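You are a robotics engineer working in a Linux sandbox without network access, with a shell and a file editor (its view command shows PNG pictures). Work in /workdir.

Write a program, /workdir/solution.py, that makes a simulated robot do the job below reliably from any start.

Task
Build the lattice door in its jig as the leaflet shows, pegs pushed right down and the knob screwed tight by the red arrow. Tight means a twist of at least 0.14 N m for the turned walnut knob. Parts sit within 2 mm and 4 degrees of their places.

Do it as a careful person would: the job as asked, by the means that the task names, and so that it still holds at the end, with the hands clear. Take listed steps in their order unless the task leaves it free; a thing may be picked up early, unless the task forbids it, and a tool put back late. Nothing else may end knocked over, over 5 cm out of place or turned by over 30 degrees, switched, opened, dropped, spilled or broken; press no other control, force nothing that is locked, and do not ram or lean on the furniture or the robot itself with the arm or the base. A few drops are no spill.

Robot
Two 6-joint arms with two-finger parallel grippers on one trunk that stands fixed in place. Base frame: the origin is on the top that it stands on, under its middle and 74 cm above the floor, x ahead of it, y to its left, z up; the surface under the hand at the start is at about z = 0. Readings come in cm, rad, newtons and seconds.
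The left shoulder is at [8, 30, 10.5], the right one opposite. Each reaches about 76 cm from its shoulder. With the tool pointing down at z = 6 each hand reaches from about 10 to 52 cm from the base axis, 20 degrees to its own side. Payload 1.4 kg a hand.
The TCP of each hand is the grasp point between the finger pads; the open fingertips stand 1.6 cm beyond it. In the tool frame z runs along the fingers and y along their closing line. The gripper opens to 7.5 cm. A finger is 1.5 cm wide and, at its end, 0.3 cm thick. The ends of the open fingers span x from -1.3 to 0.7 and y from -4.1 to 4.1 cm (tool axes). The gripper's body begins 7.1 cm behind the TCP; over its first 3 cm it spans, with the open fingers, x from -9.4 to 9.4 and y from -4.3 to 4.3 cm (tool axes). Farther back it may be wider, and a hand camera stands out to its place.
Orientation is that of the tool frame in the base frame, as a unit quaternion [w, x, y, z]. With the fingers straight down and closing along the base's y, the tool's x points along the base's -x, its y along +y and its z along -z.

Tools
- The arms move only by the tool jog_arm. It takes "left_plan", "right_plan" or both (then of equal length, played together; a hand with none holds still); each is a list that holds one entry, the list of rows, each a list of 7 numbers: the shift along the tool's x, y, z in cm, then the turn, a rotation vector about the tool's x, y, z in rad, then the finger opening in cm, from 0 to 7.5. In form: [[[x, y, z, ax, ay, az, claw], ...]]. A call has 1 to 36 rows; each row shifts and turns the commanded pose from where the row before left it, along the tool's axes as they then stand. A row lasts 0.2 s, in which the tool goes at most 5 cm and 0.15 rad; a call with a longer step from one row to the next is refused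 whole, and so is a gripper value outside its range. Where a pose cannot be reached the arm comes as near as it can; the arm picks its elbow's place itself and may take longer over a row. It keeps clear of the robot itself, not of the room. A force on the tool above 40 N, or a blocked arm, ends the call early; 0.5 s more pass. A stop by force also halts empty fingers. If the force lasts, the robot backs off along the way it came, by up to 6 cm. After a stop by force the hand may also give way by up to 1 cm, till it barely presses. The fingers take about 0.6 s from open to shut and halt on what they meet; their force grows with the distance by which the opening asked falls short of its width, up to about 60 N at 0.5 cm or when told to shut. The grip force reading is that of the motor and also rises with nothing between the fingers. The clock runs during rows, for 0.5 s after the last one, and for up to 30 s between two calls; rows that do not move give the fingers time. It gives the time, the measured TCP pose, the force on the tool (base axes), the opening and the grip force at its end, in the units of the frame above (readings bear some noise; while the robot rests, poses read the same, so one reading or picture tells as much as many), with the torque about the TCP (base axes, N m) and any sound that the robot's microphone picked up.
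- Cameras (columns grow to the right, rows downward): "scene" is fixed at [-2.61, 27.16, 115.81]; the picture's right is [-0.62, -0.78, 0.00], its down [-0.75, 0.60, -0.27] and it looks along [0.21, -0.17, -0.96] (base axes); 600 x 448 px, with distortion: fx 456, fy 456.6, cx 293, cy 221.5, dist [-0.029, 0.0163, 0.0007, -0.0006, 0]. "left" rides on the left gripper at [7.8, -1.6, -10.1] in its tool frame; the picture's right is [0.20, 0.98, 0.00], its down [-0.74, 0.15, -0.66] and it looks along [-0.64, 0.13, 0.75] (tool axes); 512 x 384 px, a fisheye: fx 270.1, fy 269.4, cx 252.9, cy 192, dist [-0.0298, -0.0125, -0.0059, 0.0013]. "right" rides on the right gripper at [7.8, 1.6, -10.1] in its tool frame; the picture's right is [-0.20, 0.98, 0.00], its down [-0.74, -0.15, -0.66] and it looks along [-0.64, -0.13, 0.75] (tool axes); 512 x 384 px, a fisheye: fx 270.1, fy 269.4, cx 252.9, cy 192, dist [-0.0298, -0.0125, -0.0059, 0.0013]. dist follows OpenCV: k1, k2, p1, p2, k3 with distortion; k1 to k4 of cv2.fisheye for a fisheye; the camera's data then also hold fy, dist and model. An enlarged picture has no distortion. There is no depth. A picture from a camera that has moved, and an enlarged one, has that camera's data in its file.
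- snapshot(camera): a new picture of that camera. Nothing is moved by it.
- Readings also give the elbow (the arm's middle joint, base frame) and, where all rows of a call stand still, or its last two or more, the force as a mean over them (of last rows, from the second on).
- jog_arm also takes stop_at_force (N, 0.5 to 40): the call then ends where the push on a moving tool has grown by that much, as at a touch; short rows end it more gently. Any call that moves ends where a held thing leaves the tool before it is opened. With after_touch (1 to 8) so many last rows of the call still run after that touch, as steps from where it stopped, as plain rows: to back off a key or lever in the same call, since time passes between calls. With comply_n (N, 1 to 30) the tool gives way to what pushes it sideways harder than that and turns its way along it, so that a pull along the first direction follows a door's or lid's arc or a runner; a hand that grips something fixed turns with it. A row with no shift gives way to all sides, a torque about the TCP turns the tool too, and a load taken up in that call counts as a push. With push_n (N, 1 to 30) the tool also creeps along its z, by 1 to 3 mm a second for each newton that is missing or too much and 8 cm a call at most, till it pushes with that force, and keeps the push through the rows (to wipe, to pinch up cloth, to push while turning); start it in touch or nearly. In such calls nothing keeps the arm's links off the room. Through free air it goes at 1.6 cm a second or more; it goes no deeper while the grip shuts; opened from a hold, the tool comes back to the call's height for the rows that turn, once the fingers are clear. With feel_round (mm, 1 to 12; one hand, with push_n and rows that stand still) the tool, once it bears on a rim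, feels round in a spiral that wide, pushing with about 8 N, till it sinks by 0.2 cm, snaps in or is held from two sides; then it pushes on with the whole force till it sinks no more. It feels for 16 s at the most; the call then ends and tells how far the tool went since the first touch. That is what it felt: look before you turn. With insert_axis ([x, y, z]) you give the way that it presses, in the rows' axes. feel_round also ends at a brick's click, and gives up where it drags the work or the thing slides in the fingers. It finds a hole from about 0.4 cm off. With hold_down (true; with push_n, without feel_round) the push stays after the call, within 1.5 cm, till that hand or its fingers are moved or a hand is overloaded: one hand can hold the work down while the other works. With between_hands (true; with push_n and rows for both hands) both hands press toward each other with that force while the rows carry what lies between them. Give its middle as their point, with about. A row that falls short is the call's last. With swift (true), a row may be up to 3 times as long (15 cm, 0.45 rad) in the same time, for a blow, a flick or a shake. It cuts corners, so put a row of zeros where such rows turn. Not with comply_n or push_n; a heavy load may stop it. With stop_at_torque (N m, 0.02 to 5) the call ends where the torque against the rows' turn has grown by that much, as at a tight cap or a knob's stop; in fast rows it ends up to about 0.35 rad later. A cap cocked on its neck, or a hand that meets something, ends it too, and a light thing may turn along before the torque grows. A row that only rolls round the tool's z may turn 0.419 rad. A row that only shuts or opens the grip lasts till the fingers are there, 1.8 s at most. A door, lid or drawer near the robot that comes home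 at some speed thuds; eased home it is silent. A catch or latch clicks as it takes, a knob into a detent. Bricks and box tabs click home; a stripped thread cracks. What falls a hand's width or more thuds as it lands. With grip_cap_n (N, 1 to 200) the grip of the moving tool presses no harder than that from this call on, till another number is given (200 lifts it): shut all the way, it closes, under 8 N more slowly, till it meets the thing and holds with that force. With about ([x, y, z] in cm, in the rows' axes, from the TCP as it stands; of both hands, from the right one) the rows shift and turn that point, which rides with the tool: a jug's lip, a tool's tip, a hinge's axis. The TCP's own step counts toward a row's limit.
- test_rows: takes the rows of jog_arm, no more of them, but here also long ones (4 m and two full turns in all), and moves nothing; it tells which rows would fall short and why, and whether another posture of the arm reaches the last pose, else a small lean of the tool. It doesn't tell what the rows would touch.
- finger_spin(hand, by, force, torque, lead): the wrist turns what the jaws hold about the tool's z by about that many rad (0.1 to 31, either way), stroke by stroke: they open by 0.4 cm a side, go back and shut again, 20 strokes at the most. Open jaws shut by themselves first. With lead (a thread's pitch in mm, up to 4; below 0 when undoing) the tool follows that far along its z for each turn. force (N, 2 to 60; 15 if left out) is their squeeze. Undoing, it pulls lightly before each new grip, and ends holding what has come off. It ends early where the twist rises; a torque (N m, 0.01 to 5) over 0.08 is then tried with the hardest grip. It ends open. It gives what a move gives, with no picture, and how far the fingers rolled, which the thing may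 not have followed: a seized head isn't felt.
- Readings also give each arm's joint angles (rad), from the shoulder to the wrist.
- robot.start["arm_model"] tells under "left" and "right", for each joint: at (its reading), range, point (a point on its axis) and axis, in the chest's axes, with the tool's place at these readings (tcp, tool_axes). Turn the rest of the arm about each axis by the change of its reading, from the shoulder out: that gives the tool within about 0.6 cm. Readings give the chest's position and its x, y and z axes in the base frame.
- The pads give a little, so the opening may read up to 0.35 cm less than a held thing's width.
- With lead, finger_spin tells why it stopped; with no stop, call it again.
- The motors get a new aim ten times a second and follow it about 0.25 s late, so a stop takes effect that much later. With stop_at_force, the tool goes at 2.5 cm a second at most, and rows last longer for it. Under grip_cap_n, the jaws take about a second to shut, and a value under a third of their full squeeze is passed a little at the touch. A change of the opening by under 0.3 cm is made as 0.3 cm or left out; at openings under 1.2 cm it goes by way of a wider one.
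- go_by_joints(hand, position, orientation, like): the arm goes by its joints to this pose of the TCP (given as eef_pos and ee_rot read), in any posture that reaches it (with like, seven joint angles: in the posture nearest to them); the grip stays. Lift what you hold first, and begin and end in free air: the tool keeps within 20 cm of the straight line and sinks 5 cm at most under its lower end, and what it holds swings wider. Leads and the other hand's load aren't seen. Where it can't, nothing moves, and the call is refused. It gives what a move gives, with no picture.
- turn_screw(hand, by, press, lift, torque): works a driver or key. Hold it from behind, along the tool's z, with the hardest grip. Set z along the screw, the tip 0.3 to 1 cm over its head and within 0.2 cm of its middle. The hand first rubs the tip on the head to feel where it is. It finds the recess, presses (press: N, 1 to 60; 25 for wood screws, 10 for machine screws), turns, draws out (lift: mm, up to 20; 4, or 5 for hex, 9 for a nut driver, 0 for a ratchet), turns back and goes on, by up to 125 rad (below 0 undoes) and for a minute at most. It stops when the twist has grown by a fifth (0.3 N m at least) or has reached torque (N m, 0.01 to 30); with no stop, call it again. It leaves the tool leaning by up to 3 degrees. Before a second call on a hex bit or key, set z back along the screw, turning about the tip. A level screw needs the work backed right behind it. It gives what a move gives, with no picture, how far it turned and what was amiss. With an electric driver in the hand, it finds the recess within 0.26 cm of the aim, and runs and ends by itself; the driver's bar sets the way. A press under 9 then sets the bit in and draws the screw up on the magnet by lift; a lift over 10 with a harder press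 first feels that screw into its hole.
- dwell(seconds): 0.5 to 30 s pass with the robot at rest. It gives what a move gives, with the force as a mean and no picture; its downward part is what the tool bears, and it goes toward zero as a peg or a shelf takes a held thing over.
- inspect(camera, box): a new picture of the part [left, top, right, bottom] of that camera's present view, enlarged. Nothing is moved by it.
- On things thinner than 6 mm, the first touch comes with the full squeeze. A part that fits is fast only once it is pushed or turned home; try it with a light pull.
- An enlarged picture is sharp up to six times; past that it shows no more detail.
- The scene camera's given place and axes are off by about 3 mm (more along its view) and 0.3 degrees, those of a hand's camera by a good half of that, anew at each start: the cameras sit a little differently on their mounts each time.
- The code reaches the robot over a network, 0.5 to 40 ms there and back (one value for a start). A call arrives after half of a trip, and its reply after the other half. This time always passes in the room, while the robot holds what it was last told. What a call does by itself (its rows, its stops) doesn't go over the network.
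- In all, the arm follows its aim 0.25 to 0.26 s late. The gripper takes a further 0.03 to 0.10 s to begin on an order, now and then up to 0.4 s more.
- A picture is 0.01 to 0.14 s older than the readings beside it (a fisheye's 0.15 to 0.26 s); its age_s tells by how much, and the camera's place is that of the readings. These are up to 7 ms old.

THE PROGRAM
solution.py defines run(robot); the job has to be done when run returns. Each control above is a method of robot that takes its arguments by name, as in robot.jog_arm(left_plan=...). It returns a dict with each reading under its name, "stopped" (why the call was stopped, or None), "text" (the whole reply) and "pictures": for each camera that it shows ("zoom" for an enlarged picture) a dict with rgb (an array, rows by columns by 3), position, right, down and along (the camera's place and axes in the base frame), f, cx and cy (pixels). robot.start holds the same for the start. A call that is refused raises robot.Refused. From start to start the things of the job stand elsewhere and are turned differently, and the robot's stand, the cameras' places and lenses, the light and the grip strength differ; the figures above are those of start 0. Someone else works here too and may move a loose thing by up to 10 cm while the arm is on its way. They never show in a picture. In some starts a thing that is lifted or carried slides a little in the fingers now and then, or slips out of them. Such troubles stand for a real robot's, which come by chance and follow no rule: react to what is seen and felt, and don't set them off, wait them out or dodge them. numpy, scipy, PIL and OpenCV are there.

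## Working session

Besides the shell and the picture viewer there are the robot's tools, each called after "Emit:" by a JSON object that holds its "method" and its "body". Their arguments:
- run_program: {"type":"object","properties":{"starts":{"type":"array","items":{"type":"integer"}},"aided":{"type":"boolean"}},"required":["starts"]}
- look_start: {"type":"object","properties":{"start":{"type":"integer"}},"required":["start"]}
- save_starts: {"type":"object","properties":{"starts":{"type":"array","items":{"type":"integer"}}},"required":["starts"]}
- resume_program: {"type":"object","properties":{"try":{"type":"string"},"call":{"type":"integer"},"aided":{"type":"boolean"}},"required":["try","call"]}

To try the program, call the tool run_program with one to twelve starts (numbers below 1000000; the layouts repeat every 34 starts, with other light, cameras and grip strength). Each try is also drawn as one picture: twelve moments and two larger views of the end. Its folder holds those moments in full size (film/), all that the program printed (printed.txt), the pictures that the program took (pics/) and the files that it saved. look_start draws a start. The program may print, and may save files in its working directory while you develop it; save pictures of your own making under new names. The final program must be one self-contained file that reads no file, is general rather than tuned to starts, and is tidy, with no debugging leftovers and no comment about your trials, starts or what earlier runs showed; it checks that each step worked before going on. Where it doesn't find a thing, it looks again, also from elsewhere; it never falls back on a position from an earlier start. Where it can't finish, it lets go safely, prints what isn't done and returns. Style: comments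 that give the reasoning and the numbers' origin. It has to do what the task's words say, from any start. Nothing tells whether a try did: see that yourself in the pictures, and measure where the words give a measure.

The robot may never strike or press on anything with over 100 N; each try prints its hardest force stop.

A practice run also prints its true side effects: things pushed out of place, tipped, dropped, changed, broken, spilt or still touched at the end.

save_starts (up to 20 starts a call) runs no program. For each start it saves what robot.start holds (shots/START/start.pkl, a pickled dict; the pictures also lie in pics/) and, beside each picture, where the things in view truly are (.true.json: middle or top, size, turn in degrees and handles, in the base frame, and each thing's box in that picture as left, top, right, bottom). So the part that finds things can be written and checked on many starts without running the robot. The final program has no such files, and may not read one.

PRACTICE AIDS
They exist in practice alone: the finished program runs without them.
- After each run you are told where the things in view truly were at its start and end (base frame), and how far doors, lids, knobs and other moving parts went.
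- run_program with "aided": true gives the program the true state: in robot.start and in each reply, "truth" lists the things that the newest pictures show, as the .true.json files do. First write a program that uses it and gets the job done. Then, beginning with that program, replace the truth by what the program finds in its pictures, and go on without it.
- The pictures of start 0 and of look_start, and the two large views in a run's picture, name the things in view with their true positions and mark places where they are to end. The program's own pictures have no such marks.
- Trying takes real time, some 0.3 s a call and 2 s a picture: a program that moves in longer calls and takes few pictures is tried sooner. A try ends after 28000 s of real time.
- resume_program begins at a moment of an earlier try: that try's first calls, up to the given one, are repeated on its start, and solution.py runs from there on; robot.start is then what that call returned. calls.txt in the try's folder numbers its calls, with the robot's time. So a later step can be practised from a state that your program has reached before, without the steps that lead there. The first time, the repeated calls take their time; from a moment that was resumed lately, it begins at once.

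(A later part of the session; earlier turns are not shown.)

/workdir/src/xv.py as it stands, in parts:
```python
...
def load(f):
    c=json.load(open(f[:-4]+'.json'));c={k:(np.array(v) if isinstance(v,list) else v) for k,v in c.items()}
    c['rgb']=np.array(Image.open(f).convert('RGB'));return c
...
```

```bash
cd /workdir && cat parts/30_arm.py src/dbg.py
```

```text
# ---------------------------------------------------------------------------------------------- the arms

# Joint ranges and link lengths are those of robot.start["arm_model"], for an arm that stands straight up.
LOW = np.array([-2.58, -1.536, 0.035, -1.536, -1.536, -2.059])
HIGH = np.array([2.58, 2.059, 3.054, 1.536, 1.536, 2.059])
UPPER_ARM, FOREARM, FOREARM_BEND, WRIST = 26.4, math.hypot(6, 24.5), math.atan2(6, 24.5), 7.4
HAND = np.array([4.4, 0, 16.63])
FOLDED = np.array([0, -0.5, 2.05, 1.4, 0, 0])  # the hand drawn in, 16 cm above the bench


def forward(base, q):
    """The tool's pose at these joint angles, and the place and the axis of each joint."""
    out, side = np.array([math.cos(q[0]), math.sin(q[0]), 0]), np.array([-math.sin(q[0]), math.cos(q[0]), 0])
    pitches = np.array([q[1], q[1] + q[2] - FOREARM_BEND, q[1] + q[2] + q[3]])
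    links = np.outer(np.sin(pitches), out) + np.outer(np.cos(pitches), Z)
    places = np.cumsum([base, 2 * out, UPPER_ARM * links[0], FOREARM * links[1], WRIST * links[2], 0 * Z], axis=0)
    front = math.cos(pitches[2]) * out - math.sin(pitches[2]) * Z
    axes = np.column_stack([front, side, links[2]]) @ rot(q[4] * X) @ rot(q[5] * Z)
    return pose(places[5] + axes @ HAND, axes), places, np.array([Z, side, side, side, front, axes[:, 2]])


def inverse(base, tool):
    """The joint angles for a pose of the tool, whatever their ranges; None beyond the links' reach."""
    x, y, z = (tool[:3, 3] - tool[:3, :3] @ HAND - base).tolist()
    (ax, bx, cx), (ay, by, cy), (_, _, cz) = tool[:3, :3].tolist()
    turn = math.atan2(y, x)
    c, s = math.cos(turn), math.sin(turn)
    pitch = math.atan2(c * cx + s * cy, cz) % (2 * math.pi)
    r, z = math.hypot(x, y) - 2 - WRIST * math.sin(pitch), z - WRIST * math.cos(pitch)
    cosine = (r * r + z * z - UPPER_ARM ** 2 - FOREARM ** 2) / (2 * UPPER_ARM * FOREARM)
    if abs(cosine) > 1:
        return None
    bend = math.acos(cosine)
    shoulder = math.atan2(r, z) - math.atan2(FOREARM * math.sin(bend), UPPER_ARM + FOREARM * cosine)
    elbow = bend + FOREARM_BEND
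    return np.array([turn, shoulder, elbow, pitch - shoulder - elbow, math.asin(min(1, max(-1, s * cx - c * cy))),
                     math.atan2(c * ay - s * ax, c * by - s * bx)])


def slack(q):
    """How far joint angles are from the ends of their ranges and from a stretched elbow."""
    return -1.0 if q is None else min((q - LOW).min(), (HIGH - q).min(), q[2] - FOREARM_BEND - 0.25)


# Sections of a finger from its tip up: z, back x, front x, and its inner and outer y from the pad's plane.
FINGER = np.array([(1.6, -0.39, 0.7, 0, 0.29), (-1.0, -3.16, 0.66, 0.064, 0.77),
                   (-3.5, -5.8, 0.75, 0.15, 1.8), (-5.3, -9.6, 0.8, 0.3, 2.7), (-7.0, -9.6, 0.8, 0.3, 2.7)])


def finger_shape(side, pieces, spacing):
    return Shape([Block([(x, side * y, z) for z, *xs, inner, outer in FINGER[k:k + 2] for x in xs
                         for y in (inner, outer)], BLACK) for k in range(pieces)], spacing=spacing)


def finger_spheres():
    spheres = []
    for z in (1.45, 1.05, 0.55, -0.05, -0.8, -1.7, -2.8, -4.2, -6.0):
        back, front, inner, outer = (np.interp(-z, -FINGER[:, 0], FINGER[:, k]) for k in range(1, 5))
        r = (outer - inner) / 2
        count = math.ceil((front - back) / max(0.45, 1.8 * r))
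        spheres += [(x, inner + r, z, r) for x in np.linspace(back + r, front - r, count)]
    return np.array(spheres)


FINGER_SPHERES = finger_spheres()
FINGER_TIPS = {side: finger_shape(side, 1, 0.2) for side in (1, -1)}
FINGERS = {side: finger_shape(side, 4, 50) for side in (1, -1)}
# The plate that carries the fingers, the motor behind it, and the camera on its stick, all with some room.
PALM_SPHERES = np.array([(x, y, -7.5, 1.7) for x in np.linspace(-8.5, -0.4, 5) for y in np.linspace(-3.2, 3.2, 4)]
                        + [(-4.4, 0, z, 3.7) for z in (-10.5, -13.5, -16.5)] + [(-8.5, 0, -9.8, 2)]
                        + [(x, 0, -11.5, 1.7) for x in (0, 2, 4, 6)] + [(8.5, y, -10.8, 2.1) for y in (-1.7, 1.7)])
PALM = Shape([box((-9.8, 0.9), (-4.5, 4.5), (-8.7, -6.2), BLACK), box((-7.6, -1.2), (-3.2, 3.2), (-22, -8.7), BLACK)],
             spacing=50)
# Spheres along the upper arm, the forearm and the wrist, as blends of the joints' places.
LINKS = np.array([np.eye(6)[k] * (1 - share) + np.eye(6)[k + 1] * share
                  for k, shares in ((1, (0.6, 0.8)), (2, (0, 0.2, 0.4, 0.6, 0.8)), (3, (0, 0.7))) for share in shares])
LINK_RADII = np.array([6, 6, 6.5, 6.5, 6, 5.5, 5, 5, 4.5])

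# What makes the true pose differ from the readings, with standard deviations: offsets of the six joints,
# their sag under the hand's weight, their backlash, a shift of the base, a twist of the tool on its wrist,
# and a last twist for what all these miss, which holds only nearby. The sag is always downward.
ERRORS = np.array([0.02, 0.012, 0.015, 0.035, 0.03, 0.04] + [0.005] * 6 + [0.0008] * 6 + [2, 2, 0.7]
                  + [0.1] * 3 + [0.003] * 3 + [0.07] * 3 + [0.003] * 3)
SAG = np.array([0] * 7 + [-0.008, -0.005, -0.005, -0.005] + [0] * 22)


class Trouble(Exception):
    """A step did not work out; the job looks again and tries anew."""


def reading_pose(reply, name):
    return pose(reply[name + "_eef_pos"], Rotation.from_quat(np.roll(reply[name + "_ee_rot"], -1)).as_matrix())


def camera_pose(picture):
    axes = np.column_stack([picture["right"], picture["down"], picture["along"]])
    return pose(picture["position"], Rotation.from_matrix(axes).as_matrix())


def carried(where, spheres):
    return np.column_stack([apply(where, spheres[:, :3]), spheres[:, 3]])


def hand_spheres(opening):
    finger = FINGER_SPHERES + [0, opening / 2, 0, 0]
    return np.vstack([finger, finger * [1, -1, 1, 1], PALM_SPHERES])


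class Arm:
    """One arm: what it was told, what it reads, and a Kalman filter's belief of where it truly is.
    While it holds a part, load is the part's kind and hold its pose in the tool's frame."""

    def __init__(self, robot, name):
        self.robot, self.name, self.side = robot, name, 1 if name == "left" else -1
        self.base = np.array([6, 30 * self.side, 10.5])
        self.errors, self.covariance = SAG.copy(), np.diag(ERRORS ** 2)
        self.read = self.aim = reading_pose(robot.start, name)
        self.q, self.flank = inverse(self.base, self.read), np.zeros(6)
        self.opening = self.width = robot.start[name + "_width"]
        self.lens = robot.start["pictures"][name]
        self.mount = self.given_mount = inv(self.read) @ camera_pose(self.lens)
        self.palette, self.reply = Palette(), robot.start
        self.load = self.hold = None

    # ---- where the arm truly is

    def model(self, q):
        """The tool's true pose at these readings, and how its twist depends on the errors."""
        tool, places, axes = forward(self.base, q)
        levers = np.cross(axes, apply(tool, (-4, 0, -9)) - places)[:, 2] / [30, 30, 30, 10, 10, 10]
        bends = np.hstack([np.eye(6), np.diag(levers), np.diag(self.flank)])
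        joints, base, fixed, local = np.split(self.errors, [18, 21, 27])
        tool, places, axes = forward(self.base + base, q + bends @ joints)
        tool = tool @ twist(fixed + local)
        back = np.kron(np.eye(2), tool[:3, :3].T)
        moves = back @ np.hstack([np.cross(axes, tool[:3, 3] - places), axes]).T
        return tool, np.hstack([moves @ bends, back[:, :3], np.eye(6), np.eye(6)])

    @property
    def tool(self):
        return self.model(self.q)[0]

    @property
    def foot(self):
        return self.base + self.errors[18:21]

    def reach(self, goal, spare=0.06):
        """Roughly the readings for a true pose, if the joints have that much to spare there; else None."""
        q = inverse(self.foot, goal)
        return None if q is None or slack(q - self.errors[:6]) < spare else q - self.errors[:6]

    def aim_for(self, goal):
        """The reading at which the tool is truly at the goal."""
        q = self.reach(goal, 0.01)
        for _ in range(2):
            if slack(q) < 0:
                raise Trouble(f"the {self.name} hand cannot reach its goal")
            aim = forward(self.base, q)[0] @ inv(self.model(q)[0]) @ goal
            q = inverse(self.base, aim)
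        return aim

    def note(self, read):
        """Take in a new reading; the local error fades with the way that the tool has gone."""
        distance, angle = gap(read, self.read)
        keep = np.ones(len(ERRORS))
        keep[-6:] = math.exp(-(distance + 20 * angle + 0.1) / 12)
        self.errors = self.errors * keep
        self.covariance = self.covariance * np.outer(keep, keep) + np.diag(ERRORS ** 2 * (1 - keep ** 2))
        q = inverse(self.base, read)
        if q is not None:
            self.flank = np.clip(self.flank + (q - self.q) / 0.003, -1, 1)
            self.q = q
        self.read = read

    def locate(self, views, bodies, others=()):
        """Correct the belief from views, all taken here, of bodies whose places are known."""
        tool, slope = self.model(self.q)
        prior = slope @ self.covariance @ slope.T
        fit = match(views, bodies, tool, 2 * prior + np.diag([0.05] * 3 + [0.002] * 3) ** 2, others)
        if fit.score < 0.17 or fit.support < 40:
            return None
        # Errors of the models do not average out along an edge, so the fit is trusted less than it claims.
        noise = 4 * fit.covariance + np.diag([0.003] * 3 + [0.0002] * 3) ** 2
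        gain = self.covariance @ slope.T @ np.linalg.inv(prior + noise)
        self.errors = self.errors + gain @ untwist(inv(tool) @ inv(fit.motion) @ tool)
        self.covariance = self.covariance - gain @ slope @ self.covariance
        self.covariance = (self.covariance + self.covariance.T) / 2
        for view in views:
            view.camera, view.blockers = self.tool @ self.mount, self.bodies()
        return fit

    def spheres(self, q, opening=None, loaded=True):
        """Spheres that fill the arm and its load at these readings."""
        tool, places, _ = forward(self.foot, q + self.errors[:6])
        spheres = [carried(tool, hand_spheres(self.width if opening is None else opening)),
                   np.column_stack([LINKS @ places, LINK_RADII])]
        if loaded and self.load:
            spheres.append(carried(tool @ self.hold, self.load.spheres))
        return np.vstack(spheres)

    def bodies(self):
        """The hand as it blocks a view."""
        tool = self.tool
        return [(FINGERS[side], tool @ pose(side * self.width / 2 * Y), 0.12) for side in (1, -1)] + [(PALM, tool, 0.5)]

    # ---- moving

    def took(self, reply):
        """Take in a call's reply. Where the call ended early, the robot's aim is where it now stands."""
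        self.reply, self.width = reply, reply[self.name + "_width"]
        self.note(reading_pose(reply, self.name))
        if reply["stopped"]:
            print("  STOP", self.name, reply["stopped"][:150])  #DBG
            self.aim = self.read
        return reply

    def play(self, aims=(), opening=None, rest=1, **options):
        """Send one row for each aim, and then rows that stand still. Tells why it stopped early, if it did."""
        self.opening = float(np.clip(self.opening if opening is None else opening, 0, 7.5))
        aims = list(aims)
        aims += [aims[-1] if aims else self.aim] * rest
        for first in range(0, len(aims), 36):
            some = aims[first:first + 36]
            rows = [untwist(inv(a) @ b).tolist() + [self.opening] for a, b in zip([self.aim] + some, some)]
            reply = self.robot.jog_arm(**{self.name + "_plan": [rows]}, **options)
            self.aim = some[-1]
            if self.took(reply)["stopped"]:
                break
        return self.reply["stopped"]

    def move(self, goal, step=1.0, **options):
        """Take the tool to a true pose along a straight line, a step (cm) in each row."""
        return self.play(line(self.aim, self.aim_for(goal), step), **options)

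    def swing(self, postures):
        """Go through these joint angles, easing in and out, at up to 3 cm or 0.13 rad in a row."""
        aims = []
        for a, b in zip(postures, postures[1:]):
            count = math.ceil(math.pi / 2 * max(np.abs(b - a) @ [45, 45, 35, 10, 10, 4] / 3, np.abs(b - a).sum() / 0.13))
            aims += [forward(self.base, a + (b - a) * (1 - math.cos(math.pi * (k + 1) / count)) / 2)[0]
                     for k in range(count)]
        return self.play(aims, rest=2)

    # ---- seeing

    def look(self, points=None):
        """An enlarged picture that takes in these points, as far as the lens allows, or else a wide one."""
        flat = np.array([[-0.95, -1.55], [0.95, 0.35]])
        if points is not None:
            local = apply(inv(self.tool @ self.mount), points)
            flat = np.clip(local[:, :2] / np.maximum(local[:, 2:], 1), [-1.1, -1.7], [1.1, 0.6])
        middle = np.maximum((flat.min(axis=0) + flat.max(axis=0)) / 2, -0.82)
        half = max(np.abs(flat - middle).max(), 0.14)
        # The enlargement is a square about the box, so a flat box gives its middle and its width.
        ends = middle + [[-half, 0], [half, 0]]
        radius = np.linalg.norm(ends, axis=1, keepdims=True)
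        bent = np.polyval([*self.lens["dist"][::-1], 1], np.arctan(radius) ** 2) * np.arctan(radius)
        pixels = ends / (radius + 1e-9) * bent * self.lens["f"] + [self.lens["cx"], self.lens["cy"]]
        height, width = self.lens["rgb"].shape[:2]
        (left, right), row = np.clip(pixels[:, 0], 0, width), float(np.clip(pixels[:, 1].mean(), 0, height - 2))
        picture = self.robot.inspect(camera=self.name, box=[float(left), row, float(right), row + 2])["pictures"]["zoom"]
        self.note(camera_pose(picture) @ inv(self.given_mount))
        view = View(picture, self.tool @ self.mount, self.palette, self.bodies())
        keep_view(self, view, picture)  #DBG
        return view

    def find_mount(self):
        """Learn how the camera sits on the hand from the outlines of the open fingertips."""
        view = self.look(apply(self.tool, [(0, side * 5.2, z) for side in (1, -1) for z in (-1, 2)]))
        tool, view.blockers = self.tool, []
        tips = [(FINGER_TIPS[side], tool @ pose(side * self.width / 2 * Y)) for side in (1, -1)]
        fit = match([view], tips, tool, [0.2] * 3 + [0.003] * 3)
        dump("mount", view, fit)  #DBG
        if fit.score > 0.12:
            self.mount = inv(tool) @ inv(fit.motion) @ tool @ self.mount
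        print(self.name, "mount %.2f" % fit.score, deg(untwist(self.mount @ inv(self.given_mount))))  #DBG
        return fit.score > 0.12


import pickle, time
from PIL import Image
np.set_printoptions(precision=3,suppress=True,linewidth=200)
def draw(view,traces=(),k=1,gain=1.3):
    im=cv2.resize(np.clip(view.rgb*gain,0,255).astype(np.uint8),None,fx=k,fy=k,interpolation=cv2.INTER_CUBIC)
    for t in traces:
        if t.view is not view: continue
        ag=getattr(t,'agreed',np.ones(len(t.pixels)))
        for p,a in zip(t.pixels,ag):
            cv2.circle(im,tuple(int(round(x)) for x in ((p+.5)*k-.5)*16),16,(0,255,0) if a>.3 else (255,255,0) if a>.1 else (255,0,0),-1,cv2.LINE_AA,4)
    return im
_n=[0]
def dump(tag,view,*fits):
    _n[0]+=1
    Image.fromarray(draw(view,[t for f in fits if f for t in f.traces])).save('d%04d_%s.jpg'%(_n[0],tag),quality=88)
def deg(six): return np.r_[six[:3],np.degrees(six[3:])]
```

```bash
cd /workdir && cat src/e4.py src/dv.py mont.py; ls start0/pics shots/0 shots/0/pics; cat shots/0/pics/*scene.true.json | head -80
```

```text
def scene_view(robot,pal,points=None):
    lens=robot.start['pictures']['scene'];h,w=lens['rgb'].shape[:2];b=[0,0,w,h]
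    if points is not None:
        uv=View(lens,camera_pose(lens),None).project(points)
        b=[*np.clip(uv.min(0),0,[w-8,h-8]).tolist(),*np.clip(uv.max(0),8,[w,h]).tolist()]
    p=robot.inspect(camera='scene',box=b)['pictures']['zoom']
    return View(p,camera_pose(p),pal)
def rough_jig(view):
    xs,ys=np.arange(5,65,.5),np.arange(-60,60,.5)
    P=np.stack([*np.meshgrid(xs,ys,indexing='ij'),np.full((len(xs),len(ys)),1.4)],-1)
    c=chroma(view.colours(view.project(P)));span=COLOURS[PLY,:2]-COLOURS[BLUE,:2]
    warm=(c[...,:2]@span/(span@span)).astype(np.float32)
    def mean(dx,dy,sx,sy): return np.roll(cv2.blur(warm,(int(sy*2)|1,int(sx*2)|1)),(-int(dx*2),-int(dy*2)),(0,1))
    ring_=np.array([mean(a*9.7,0,4,20) for a in(-1,1)]+[mean(0,a*12.2,16,4) for a in(-1,1)])
    s=(ring_.min(0)+ring_.mean(0))/2-mean(0,0,13,18)
    i,j=np.unravel_index(s.argmax(),s.shape)
    return pose((xs[i],ys[j],0)),s.max()
def learn(view,T):
    g=np.array([(x,y,BOARD) for x in np.arange(-11,11.1,.5) for y in np.arange(-13,13.1,.5)])
    out=[]
    for m in ((abs(g[:,0])>7.8)&(abs(g[:,1])<7.5)|(abs(g[:,1])>10.2)&(abs(g[:,0])<5),(abs(g[:,0])<6)&(abs(g[:,1])<8.5)):
        P=apply(T,g[m]);P=P[view.inside(view.project(P))&~view.hidden(P)]
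        out.append(np.median(view.colours(view.project(P)[None])[0],axis=0))
    view.palette.learn(*out)
def jmove(A,goal,step=3.5):
    q1=A.posture(goal);q0=inverse(A.base,A.aim)
    fine=[forward(A.base,q0+(q1-q0)*t)[0] for t in np.linspace(0,1,21)]
    g=np.array([gap(a,b) for a,b in zip(fine,fine[1:])]).max(0)*20
    n=max(2,math.ceil(max(g[0]/step,g[1]/.13)))
    return A.play([forward(A.base,q0+(q1-q0)*(k+1)/n)[0] for k in range(n)],rest=2)
def run(robot):
    arms=[Arm(robot,n) for n in('left','right')];rng=np.random.default_rng(1)
    def park(A,az=0): jmove(A,forward(A.base,[az,-.5,2.05,1.4,0,0])[0])
    for A in arms: park(A,A.q[0])
    pal=Palette();v=scene_view(robot,pal);T,s=rough_jig(v)
    v=scene_view(robot,pal,apply(T,[(a*15,b*18,0) for a,b in CORNERS]));learn(v,T)
    f=match([v],[(JIG,T)],T,[.7,.7,.001,1e-4,1e-4,.04]);T=f.motion@T;dump('scene',v,f)
    print('jig',s,deg(untwist(T)),f.score,pal.offset,pal.gain);data=[]
    for A in arms:
        n=0;tries=0;t0=time.time()
        while n<24 and tries<20000:
            tries+=1
            q=rng.uniform([-1.6,-.3,.8,0,-.6,-1.9],[1.6,1.2,2.4,1.4,.6,1.9]);G=forward(A.base,q)[0]
            if G[2,2]>-.75 or not 8<G[2,3]<20 or G[0,3]>50 or G[0,3]<18 or abs(G[1,3])>33 or slack(A.posture(G))<.05: continue
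            if np.linalg.norm(G[:2,3]-arms[A is arms[0]].tool[:2,3])<24: continue
            L=apply(inv(G@A.mount),apply(T,[(a*7,b*9.5,1.6) for a,b in CORNERS]));fl=L[:,:2]/L[:,2:]
            if ((L[:,2]>0)&(abs(fl[:,0])<.9)&(fl[:,1]>-1.4)&(fl[:,1]<0)).sum()<(4 if n<2 and tries<5000 else 2): continue
            jmove(A,G);v=A.look()
            if n==0:
                learn(v,T);m0=A.mount;f=A.find_mount();dump('mount',f.traces[0].view,f);print(A.name,'mount',deg(untwist(A.mount@inv(m0))),f.score,A.palette.offset,A.palette.gain);v=A.look()
            t=A.tool;f=A.locate([v],[(JIG,T)])
            if n<2 or f is None: dump('cal',v,f)
            if f is None: print('fail',n)
            else:
                if n<6 or n>21: print(n,'%.2f %d'%(f.score,f.support),deg(untwist(inv(t)@A.tool)))
                data.append((A.name,A.q,A.flank,A.aim,A.read,inv(f.motion)@t,f.covariance,f.score))
            n+=1
        print(np.degrees(A.errors[:18]),A.errors[18:],time.time()-t0)
        park(A)
    pickle.dump(data,open('data.pkl','wb'))
# dev helpers
import glob, pickle, json, time, sys, os
from PIL import Image
def _load_parts(upto=99):
    for f in sorted(glob.glob('/workdir/parts/*.py')):
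        if int(os.path.basename(f)[:2])<=upto: exec(compile(open(f).read(),f,'exec'),globals())
_load_parts(globals().get('UPTO',99))
np.set_printoptions(precision=3,suppress=True,linewidth=200)
def campose(p):
    M=np.array([p['right'],p['down'],p['along']]).T; u,s,v=np.linalg.svd(M); return pose(p['position'],u@v)
def loadpic(f):
    c=json.load(open(f[:-4]+'.json'));c={k:(np.array(v) if isinstance(v,list) else v) for k,v in c.items()}
    c['rgb']=np.array(Image.open(f).convert('RGB'));return c
def draw(view,traces=(),k=2,gain=1.3):
    im=cv2.resize(np.clip(view.rgb*gain,0,255).astype(np.uint8),None,fx=k,fy=k,interpolation=cv2.INTER_CUBIC)
    for t in traces:
        if t.view is not view: continue
        ag=getattr(t,'agreed',np.ones(len(t.pixels)))
        for p,a in zip(t.pixels,ag):
            cv2.circle(im,tuple(int(round(x)) for x in ((p+.5)*k-.5)*16),16,(0,255,0) if a>.3 else (255,255,0) if a>.1 else (255,0,0),-1,cv2.LINE_AA,4)
    return im
def grid(ims,cols,out='/workdir/tmp/a.png'):
    h=max(i.shape[0] for i in ims);w=max(i.shape[1] for i in ims);rows=(len(ims)+cols-1)//cols
    o=np.zeros((h*rows,w*cols,3),np.uint8)
    for j,i in enumerate(ims): o[j//cols*h:j//cols*h+i.shape[0],j%cols*w:j%cols*w+i.shape[1]]=i
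    Image.fromarray(o).save(out)
from scipy.spatial import cKDTree
def refine(fn,d,groups,sd,iters=4,verbose=True,doubt=(.1,.1,.1,.005,.005,.005)):
    """fn(d)-> list of shapes; groups: list of dict(views,bodies=[(shape index,pose)],frame,others). Poses are updated in place."""
    d=np.array(d,float);d0=d.copy();sd=np.broadcast_to(sd,d.shape).astype(float);n=len(d)
    for it in range(iters):
        S=fn(d);dP=[np.zeros((len(s.rows),3,n)) for s in S]
        for k in range(n):
            if sd[k]==0: continue
            e=d.copy();e[k]+=2e-4
            for s,t,o in zip(S,fn(e),dP):
                dist,i=cKDTree(t.rows[:,:3]).query(s.rows[:,:3]);v=(t.rows[i,:3]-s.rows[:,:3])/2e-4
                v[dist>2e-3]=0;o[:,:,k]=v
        A=np.diag(1/np.maximum(sd,1e-6)**2);b=A@(d0-d);sc=[];rs=[]
        for g in groups:
            f=match(g['views'],[(S[i],T) for i,T in g['bodies']],g['frame'],g.get('doubt',doubt),g.get('others',()))
            g['fit']=f
            if not f.traces: continue
            g['bodies']=[(i,f.motion@T) for i,T in g['bodies']];sc.append(f.score)
            Js,ws,ms=[],[],[]
            F=f.motion@g['frame'];g['frame']=F
            for t in f.traces:
                D=np.zeros((len(t.row),n))
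                for j,(i,T) in enumerate(g['bodies']):
                    m=t.body==j;push=t.slide[m,:3]@F[:3,:3].T@T[:3,:3]
                    D[m]=np.einsum('ij,ijk->ik',push,dP[i][t.row[m]])
                Js.append(np.hstack([t.slide,D]));ws.append(t.weight*np.maximum(t.agreed,.5*t.response.max(1)/(1+t.miss**2)));ms.append(t.miss)
            J=np.vstack(Js);w=np.concatenate(ws)/.16;m=np.concatenate(ms);rs.append(np.sqrt(np.sum(w*m*m)/np.sum(w)))
            H=J.T@(w[:,None]*J);gr=J.T@(w*m);H[:6,:6]+=np.diag(1/np.square(g.get('doubt',doubt)))*.1
            K=H[6:,:6]@np.linalg.inv(H[:6,:6]);A+=H[6:,6:]-K@H[:6,6:];b+=gr[6:]-K@gr[:6]
        d=d+np.linalg.solve(A,b)
        if verbose: print(it,'score %.3f rms %.2f'%(np.mean(sc),np.mean(rs)),d)
    print('sd',np.sqrt(np.diag(np.linalg.inv(A))))
    return d
import sys
from PIL import Image, ImageDraw
def mont(files,out,cols=3,scale=1.0):
    ims=[Image.open(f).convert('RGB') for f in files]
    if scale!=1: ims=[i.resize((int(i.width*scale),int(i.height*scale)),Image.LANCZOS) for i in ims]
    w=max(i.width for i in ims);h=max(i.height for i in ims)
    rows=(len(ims)+cols-1)//cols
    im=Image.new('RGB',(w*cols,h*rows))
    d=ImageDraw.Draw(im)
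    for j,i in enumerate(ims):
        im.paste(i,((j%cols)*w,(j//cols)*h)); d.text(((j%cols)*w+3,(j//cols)*h+3),files[j].split('/')[-1],fill=(255,255,0))
    im.save(out)
if __name__=='__main__':
    mont(sys.argv[4:],sys.argv[1],int(sys.argv[2]),float(sys.argv[3]))
shots/0:
pics
start.pkl

shots/0/pics:
000_left.json
000_left.png
000_left.true.json
000_right.json
000_right.png
000_right.true.json
000_scene.json
000_scene.png
000_scene.true.json

start0/pics:
000_left.json
000_left.png
000_right.json
000_right.png
000_scene.json
000_scene.png
{"time_s": 0.0, "things": [{"name": "studded cherry stile", "centre": [29.1, 36.9, 1.2], "size": [24.7, 2.6, 2.4], "yaw": 4.0, "tilt": 0, "foot_top_z": [0.0, 2.4], "box": [150, 236, 221, 312]}, {"name": "cherry door rail", "centre": [26.5, 51.0, 0.8], "size": [19.7, 2.6, 1.6], "yaw": -175.0, "tilt": 0, "foot_top_z": [0.0, 1.6], "box": [114, 283, 173, 350]}, {"name": "plain cherry stile", "centre": [36.3, 42.4, 0.8], "size": [24.7, 2.6, 1.6], "yaw": -180.0, "tilt": 0, "foot_top_z": [0.0, 1.6], "box": [120, 224, 183, 305]}, {"name": "cherry door rail", "centre": [26.8, 62.9, 0.8], "size": [19.7, 2.6, 1.6], "yaw": -19.0, "tilt": 0, "foot_top_z": [0.0, 1.6], "box": [87, 306, 118, 389]}, {"name": "long lattice bar", "centre": [49.7, 3.9, 0.6], "size": [20.6, 0.5, 1.2], "yaw": -101.0, "tilt": 0, "foot_top_z": [0.0, 1.2], "box": [205, 123, 273, 158]}, {"name": "long lattice bar", "centre": [33.5, -5.5, 1.5], "size": [20.6, 0.5, 1.2], "yaw": 0.0, "tilt": 0, "foot_top_z": [0.9, 2.1], "box": [279, 133, 329, 190]}, {"name": "short lattice bar", "centre": [33.5, -8.5, 1.5], "size": [15.6, 0.5, 1.2], "yaw": 0.0, "tilt": 0, "foot_top_z": [0.9, 2.1], "box": [293, 133, 331, 177]}, {"name": "short lattice bar", "centre": [14.1, -26.5, 0.6], "size":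 [15.6, 0.5, 1.2], "yaw": 97.0, "tilt": 0, "foot_top_z": [0.0, 1.2], "box": [388, 149, 428, 190]}, {"name": "short lattice bar", "centre": [33.5, -14.5, 1.5], "size": [15.6, 0.5, 1.2], "yaw": 0.0, "tilt": 0, "foot_top_z": [0.9, 2.1], "box": [310, 121, 348, 164]}, {"name": "pointed walnut brace", "centre": [45.6, -33.4, 0.6], "size": [6.3, 0.4, 1.2], "yaw": -42.0, "tilt": 0, "foot_top_z": [0.0, 1.2]}, {"name": "walnut peg", "centre": [27.8, -22.0, 2.3], "size": [0.8, 0.8, 2.8], "yaw": 179.0, "tilt": 0, "foot_top_z": [0.9, 3.7]}, {"name": "pointed walnut brace", "centre": [60.0, -17.2, 0.6], "size": [6.3, 0.4, 1.2], "yaw": -79.0, "tilt": 0, "foot_top_z": [0.0, 1.2], "box": [269, 64, 284, 80]}, {"name": "walnut peg", "centre": [27.7, -37.5, 1.4], "size": [0.8, 0.8, 2.8], "yaw": -71.0, "tilt": 0, "foot_top_z": [0.0, 2.8], "box": [402, 106, 407, 114]}, {"name": "pointed walnut brace", "centre": [46.6, -17.0, 0.2], "size": [6.3, 0.4, 1.2], "yaw": 117.0, "tilt": 90, "foot_top_z": [0.0, 0.4], "box": [299, 96, 311, 115]}, {"name": "walnut peg", "centre": [39.1, -26.5, 2.3], "size": [0.8, 0.8, 2.8], "yaw": -90.0, "tilt": 0, "foot_top_z": [0.9, 3.7]}, {"name": "pointed walnut brace", "centre": [20.6, -34.0, 0.6], "size": [6.3, 0.4, 1.2], "yaw": -42.0, "tilt": 0, "foot_top_z": [0.0, 1.2], "box": [411, 125, 414, 148]}]}
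```

View /workdir/start0/pics/000_scene.png

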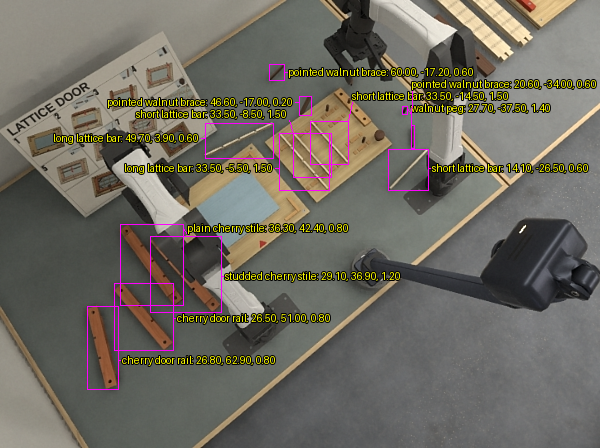

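```bash
cd /workdir && ls runs/006_start4/pics | grep png | tr '\n' ' '; ls runs/005_start4/pics | grep png | tr '\n' ' '; ls runs/003_start19/pics | grep png | tr '\n' ' '; ls tmp | head -100; cat runs/006_start4/printed.txt | head -50
```

```text
000_left.png 000_right.png 000_scene.png 003_scene.png 004_zoom.png 005_zoom.png 006_zoom.png 007_zoom.png 008_zoom.png 009_zoom.png 010_zoom.png 011_zoom.png 012_zoom.png 013_zoom.png 014_zoom.png 015_zoom.png 020_left.png 021_zoom.png 022_zoom.png 023_zoom.png 024_zoom.png 025_zoom.png 026_zoom.png 029_left.png 030_zoom.png 031_zoom.png 032_zoom.png 033_zoom.png 036_left.png 037_zoom.png 038_zoom.png 039_zoom.png 040_zoom.png 041_zoom.png 044_right.png 045_zoom.png 046_zoom.png 047_zoom.png 050_right.png 051_zoom.png 052_zoom.png 053_zoom.png 055_right.png 056_zoom.png 057_zoom.png 060_right.png 061_zoom.png 062_zoom.png 000_left.png 000_right.png 000_scene.png 003_left.png 004_zoom.png 005_zoom.png 006_zoom.png 008_left.png 009_zoom.png 010_zoom.png 011_zoom.png 014_left.png 015_zoom.png 016_zoom.png 017_zoom.png 019_left.png 020_zoom.png 021_zoom.png 022_zoom.png 025_right.png 026_zoom.png 027_zoom.png 028_zoom.png 029_zoom.png 030_zoom.png 031_zoom.png 032_zoom.png 033_zoom.png 034_zoom.png 035_zoom.png 000_left.png 000_right.png 000_scene.png 001_zoom.png 002_zoom.png 003_zoom.png 004_zoom.png 005_zoom.png 006_zoom.png 007_zoom.png 008_zoom.png a.png
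b.png
c.png
cal.pkl
fing.pkl
m0.png
m1.png
m2.png
rq.pkl
```

```bash
cd /workdir && P=runs/006_start4/pics; python3 mont.py tmp/m0.png 4 0.75 $P/021_zoom.png $P/022_zoom.png $P/023_zoom.png $P/024_zoom.png $P/030_zoom.png $P/031_zoom.png $P/032_zoom.png $P/033_zoom.png $P/037_zoom.png $P/038_zoom.png $P/039_zoom.png $P/040_zoom.png; python3 mont.py tmp/m1.png 4 0.75 $P/045_zoom.png $P/046_zoom.png $P/047_zoom.png $P/051_zoom.png $P/052_zoom.png $P/053_zoom.png $P/056_zoom.png $P/057_zoom.png $P/061_zoom.png $P/062_zoom.png $P/025_zoom.png $P/041_zoom.png
```

```text
(no output)
```

View /workdir/tmp/m0.png

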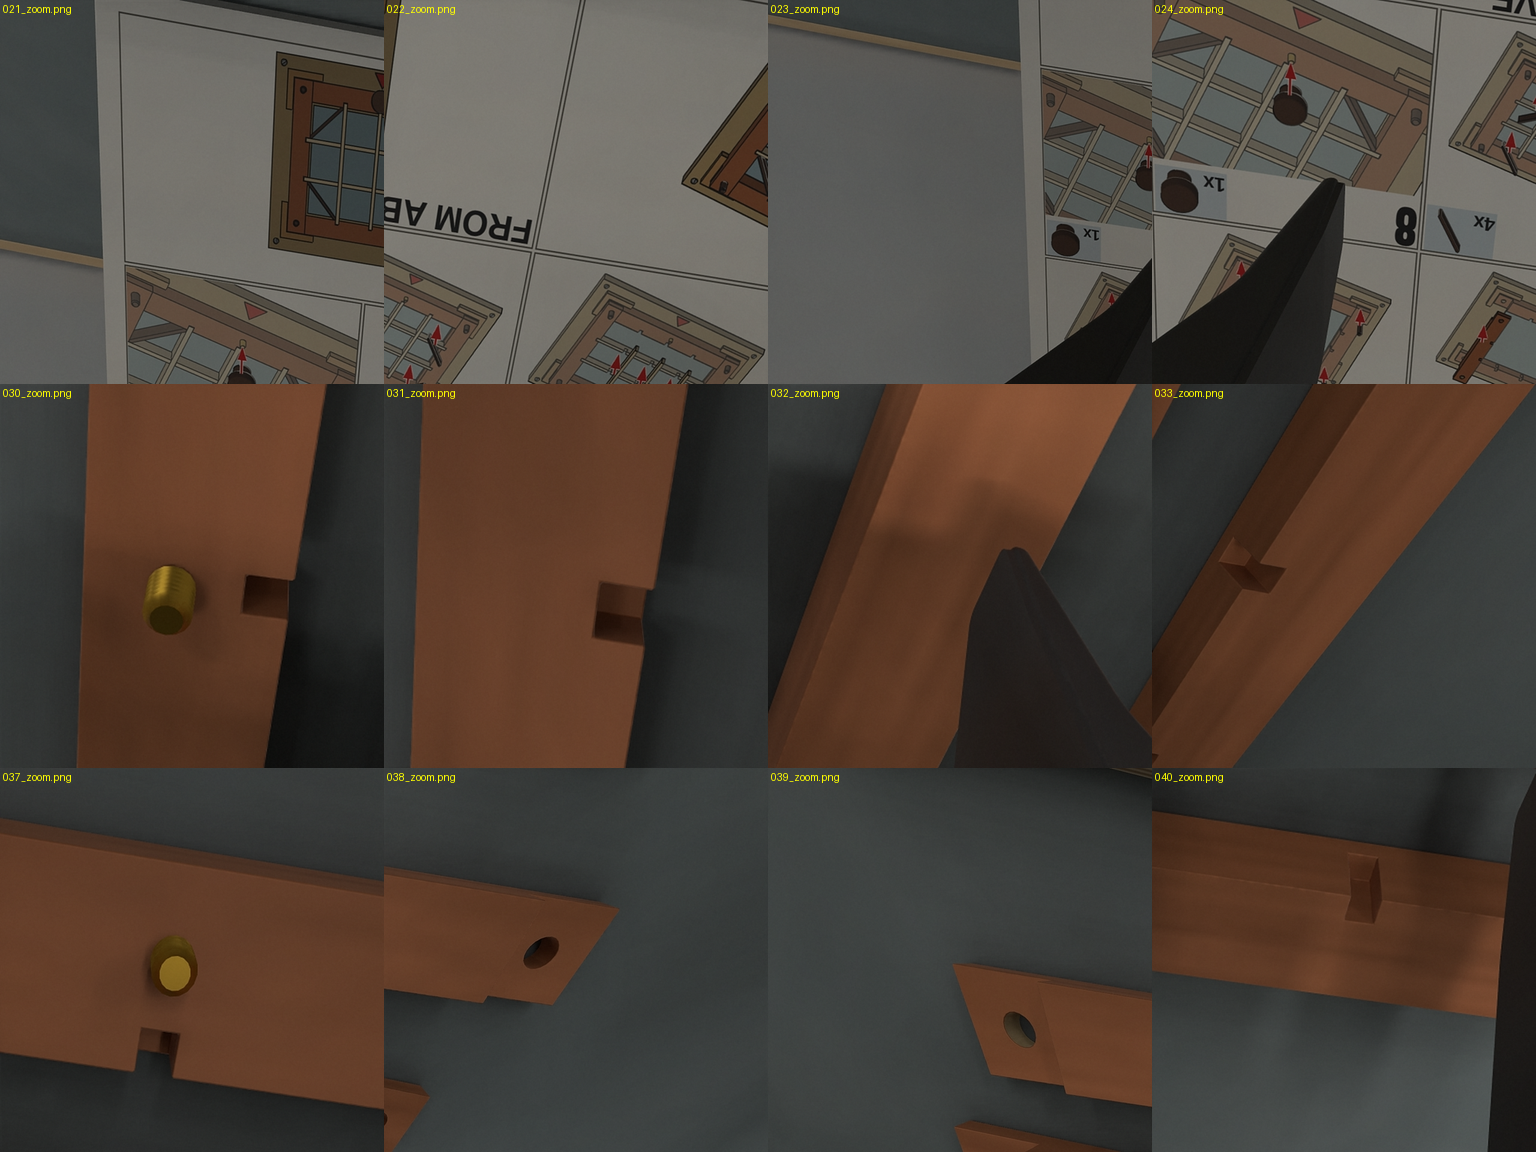

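View /workdir/tmp/m1.png

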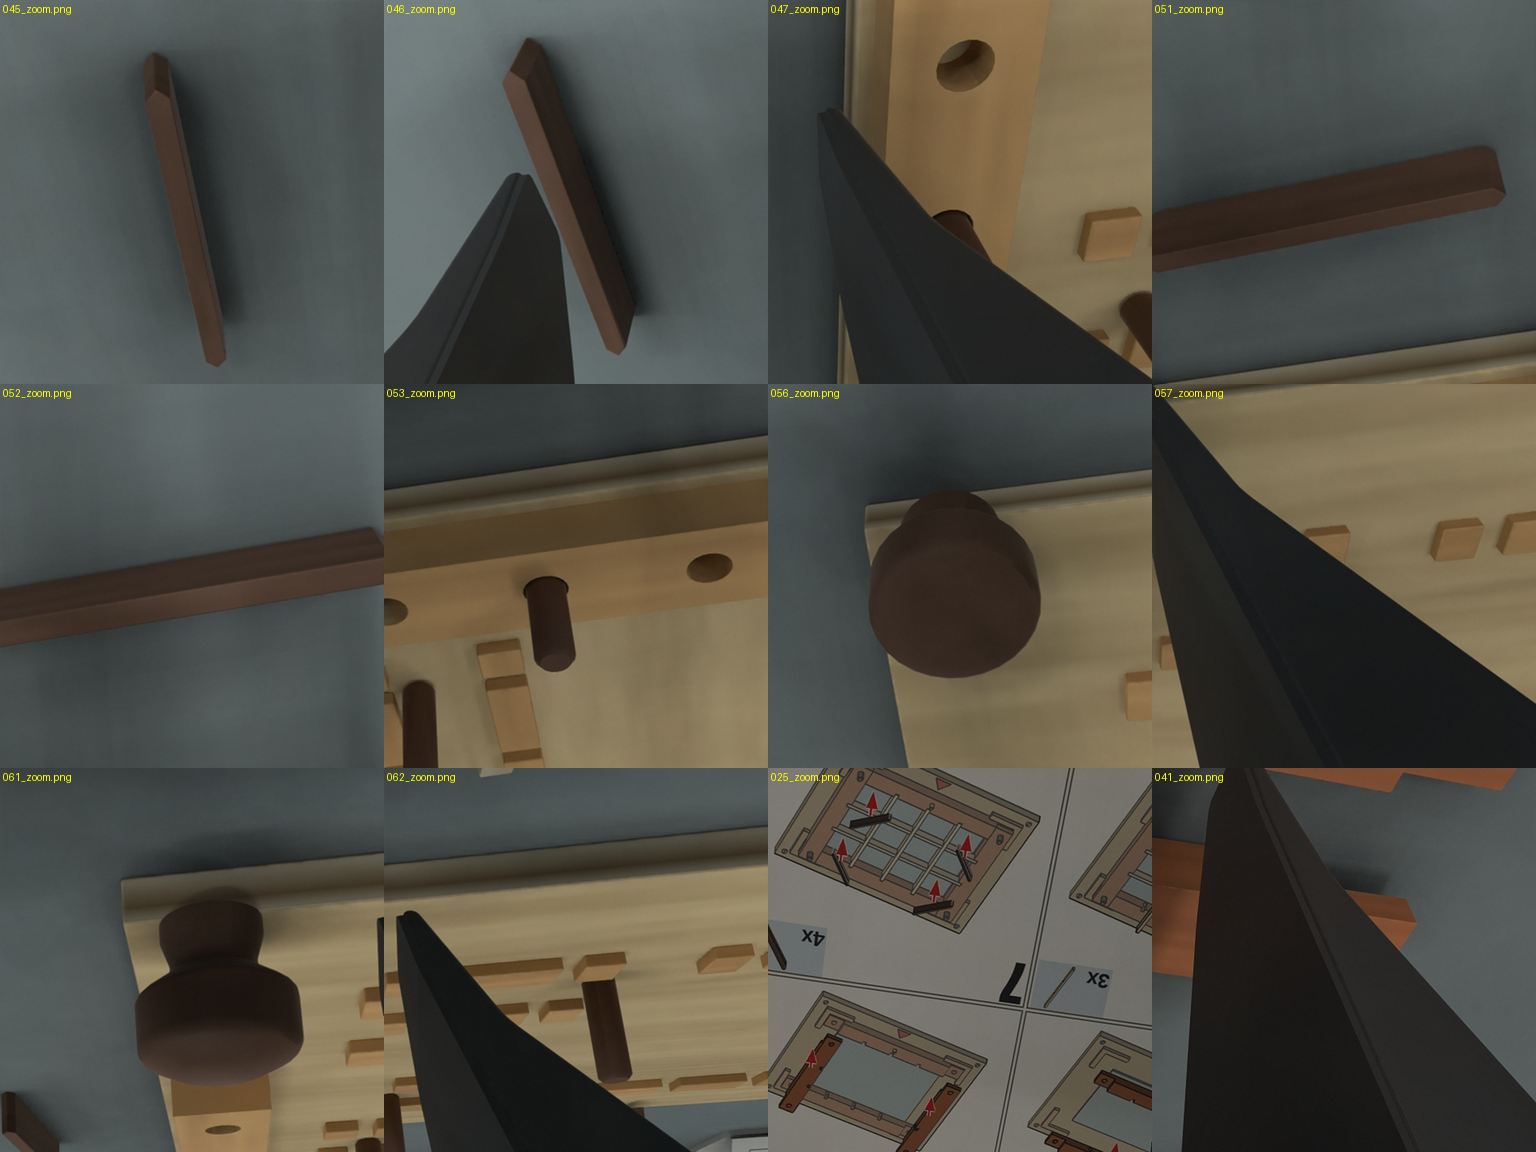

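```bash
cd /workdir && cat > src/l1.py <<'E'
import json,glob
for s in range(34):
    t=json.load(open(f'/workdir/shots/{s}/pics/000_scene.true.json'))['things']
    ys=[x['centre'][1] for x in t if 'cherry' in x['name']]
    o=[x['centre'] for x in t if 'cherry' not in x['name']]
    print(s,'mem y %.0f..%.0f'%(min(ys),max(ys)),'small x %.0f..%.0f y %.0f..%.0f'%(min(c[0] for c in o),max(c[0] for c in o),min(c[1] for c in o),max(c[1] for c in o)),end=' | ' if s%2==0 else '\n')
E
python3 src/l1.py; python3 mont.py tmp/m0.png 3 0.85 shots/1/pics/000_scene.png shots/9/pics/000_scene.png shots/11/pics/000_scene.png shots/22/pics/000_scene.png shots/25/pics/000_scene.png shots/12/pics/000_scene.png
```

```text
0 mem y 37..63 small x 14..60 y -38..4 | 1 mem y 31..58 small x 14..58 y -41..-3
2 mem y 42..70 small x 12..55 y -30..13 | 3 mem y 33..59 small x 12..60 y -36..10
4 mem y 42..67 small x 11..61 y -32..20 | 5 mem y 43..62 small x 14..49 y -32..26
6 mem y 22..48 small x 18..54 y -52..-14 | 7 mem y 31..55 small x 10..51 y -43..3
8 mem y 32..60 small x 16..56 y -37..-4 | 9 mem y -0..31 small x 14..58 y -72..-34
10 mem y 31..58 small x 3..53 y -41..8 | 11 mem y 41..61 small x 13..63 y -32..4
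12 mem y 1..23 small x 6..56 y -70..-34 | 13 mem y 41..66 small x 12..52 y -32..31
14 mem y 37..61 small x 8..58 y -33..-0 | 15 mem y 42..66 small x 12..53 y -33..14
16 mem y 1..25 small x 14..64 y -72..-14 | 17 mem y 41..71 small x 16..56 y -28..2
18 mem y 42..66 small x 9..51 y -31..12 | 19 mem y 1..23 small x 12..62 y -71..-10
20 mem y 21..46 small x 11..50 y -45..-12 | 21 mem y 32..46 small x 13..59 y -40..9
22 mem y 43..68 small x 20..63 y -30..5 | 23 mem y 41..64 small x 13..59 y -31..22
24 mem y 42..66 small x 14..52 y -32..11 | 25 mem y 11..40 small x 12..55 y -62..-22
26 mem y 41..66 small x 20..58 y -30..9 | 27 mem y 38..61 small x 22..53 y -36..0
28 mem y 1..26 small x 9..62 y -72..-27 | 29 mem y 36..65 small x 5..56 y -35..1
30 mem y 22..70 small x 12..62 y -32..2 | 31 mem y 41..71 small x 15..56 y -26..6
32 mem y 37..52 small x 11..57 y -37..5 | 33 mem y 0..30 small x 18..53 y -72..-25
```

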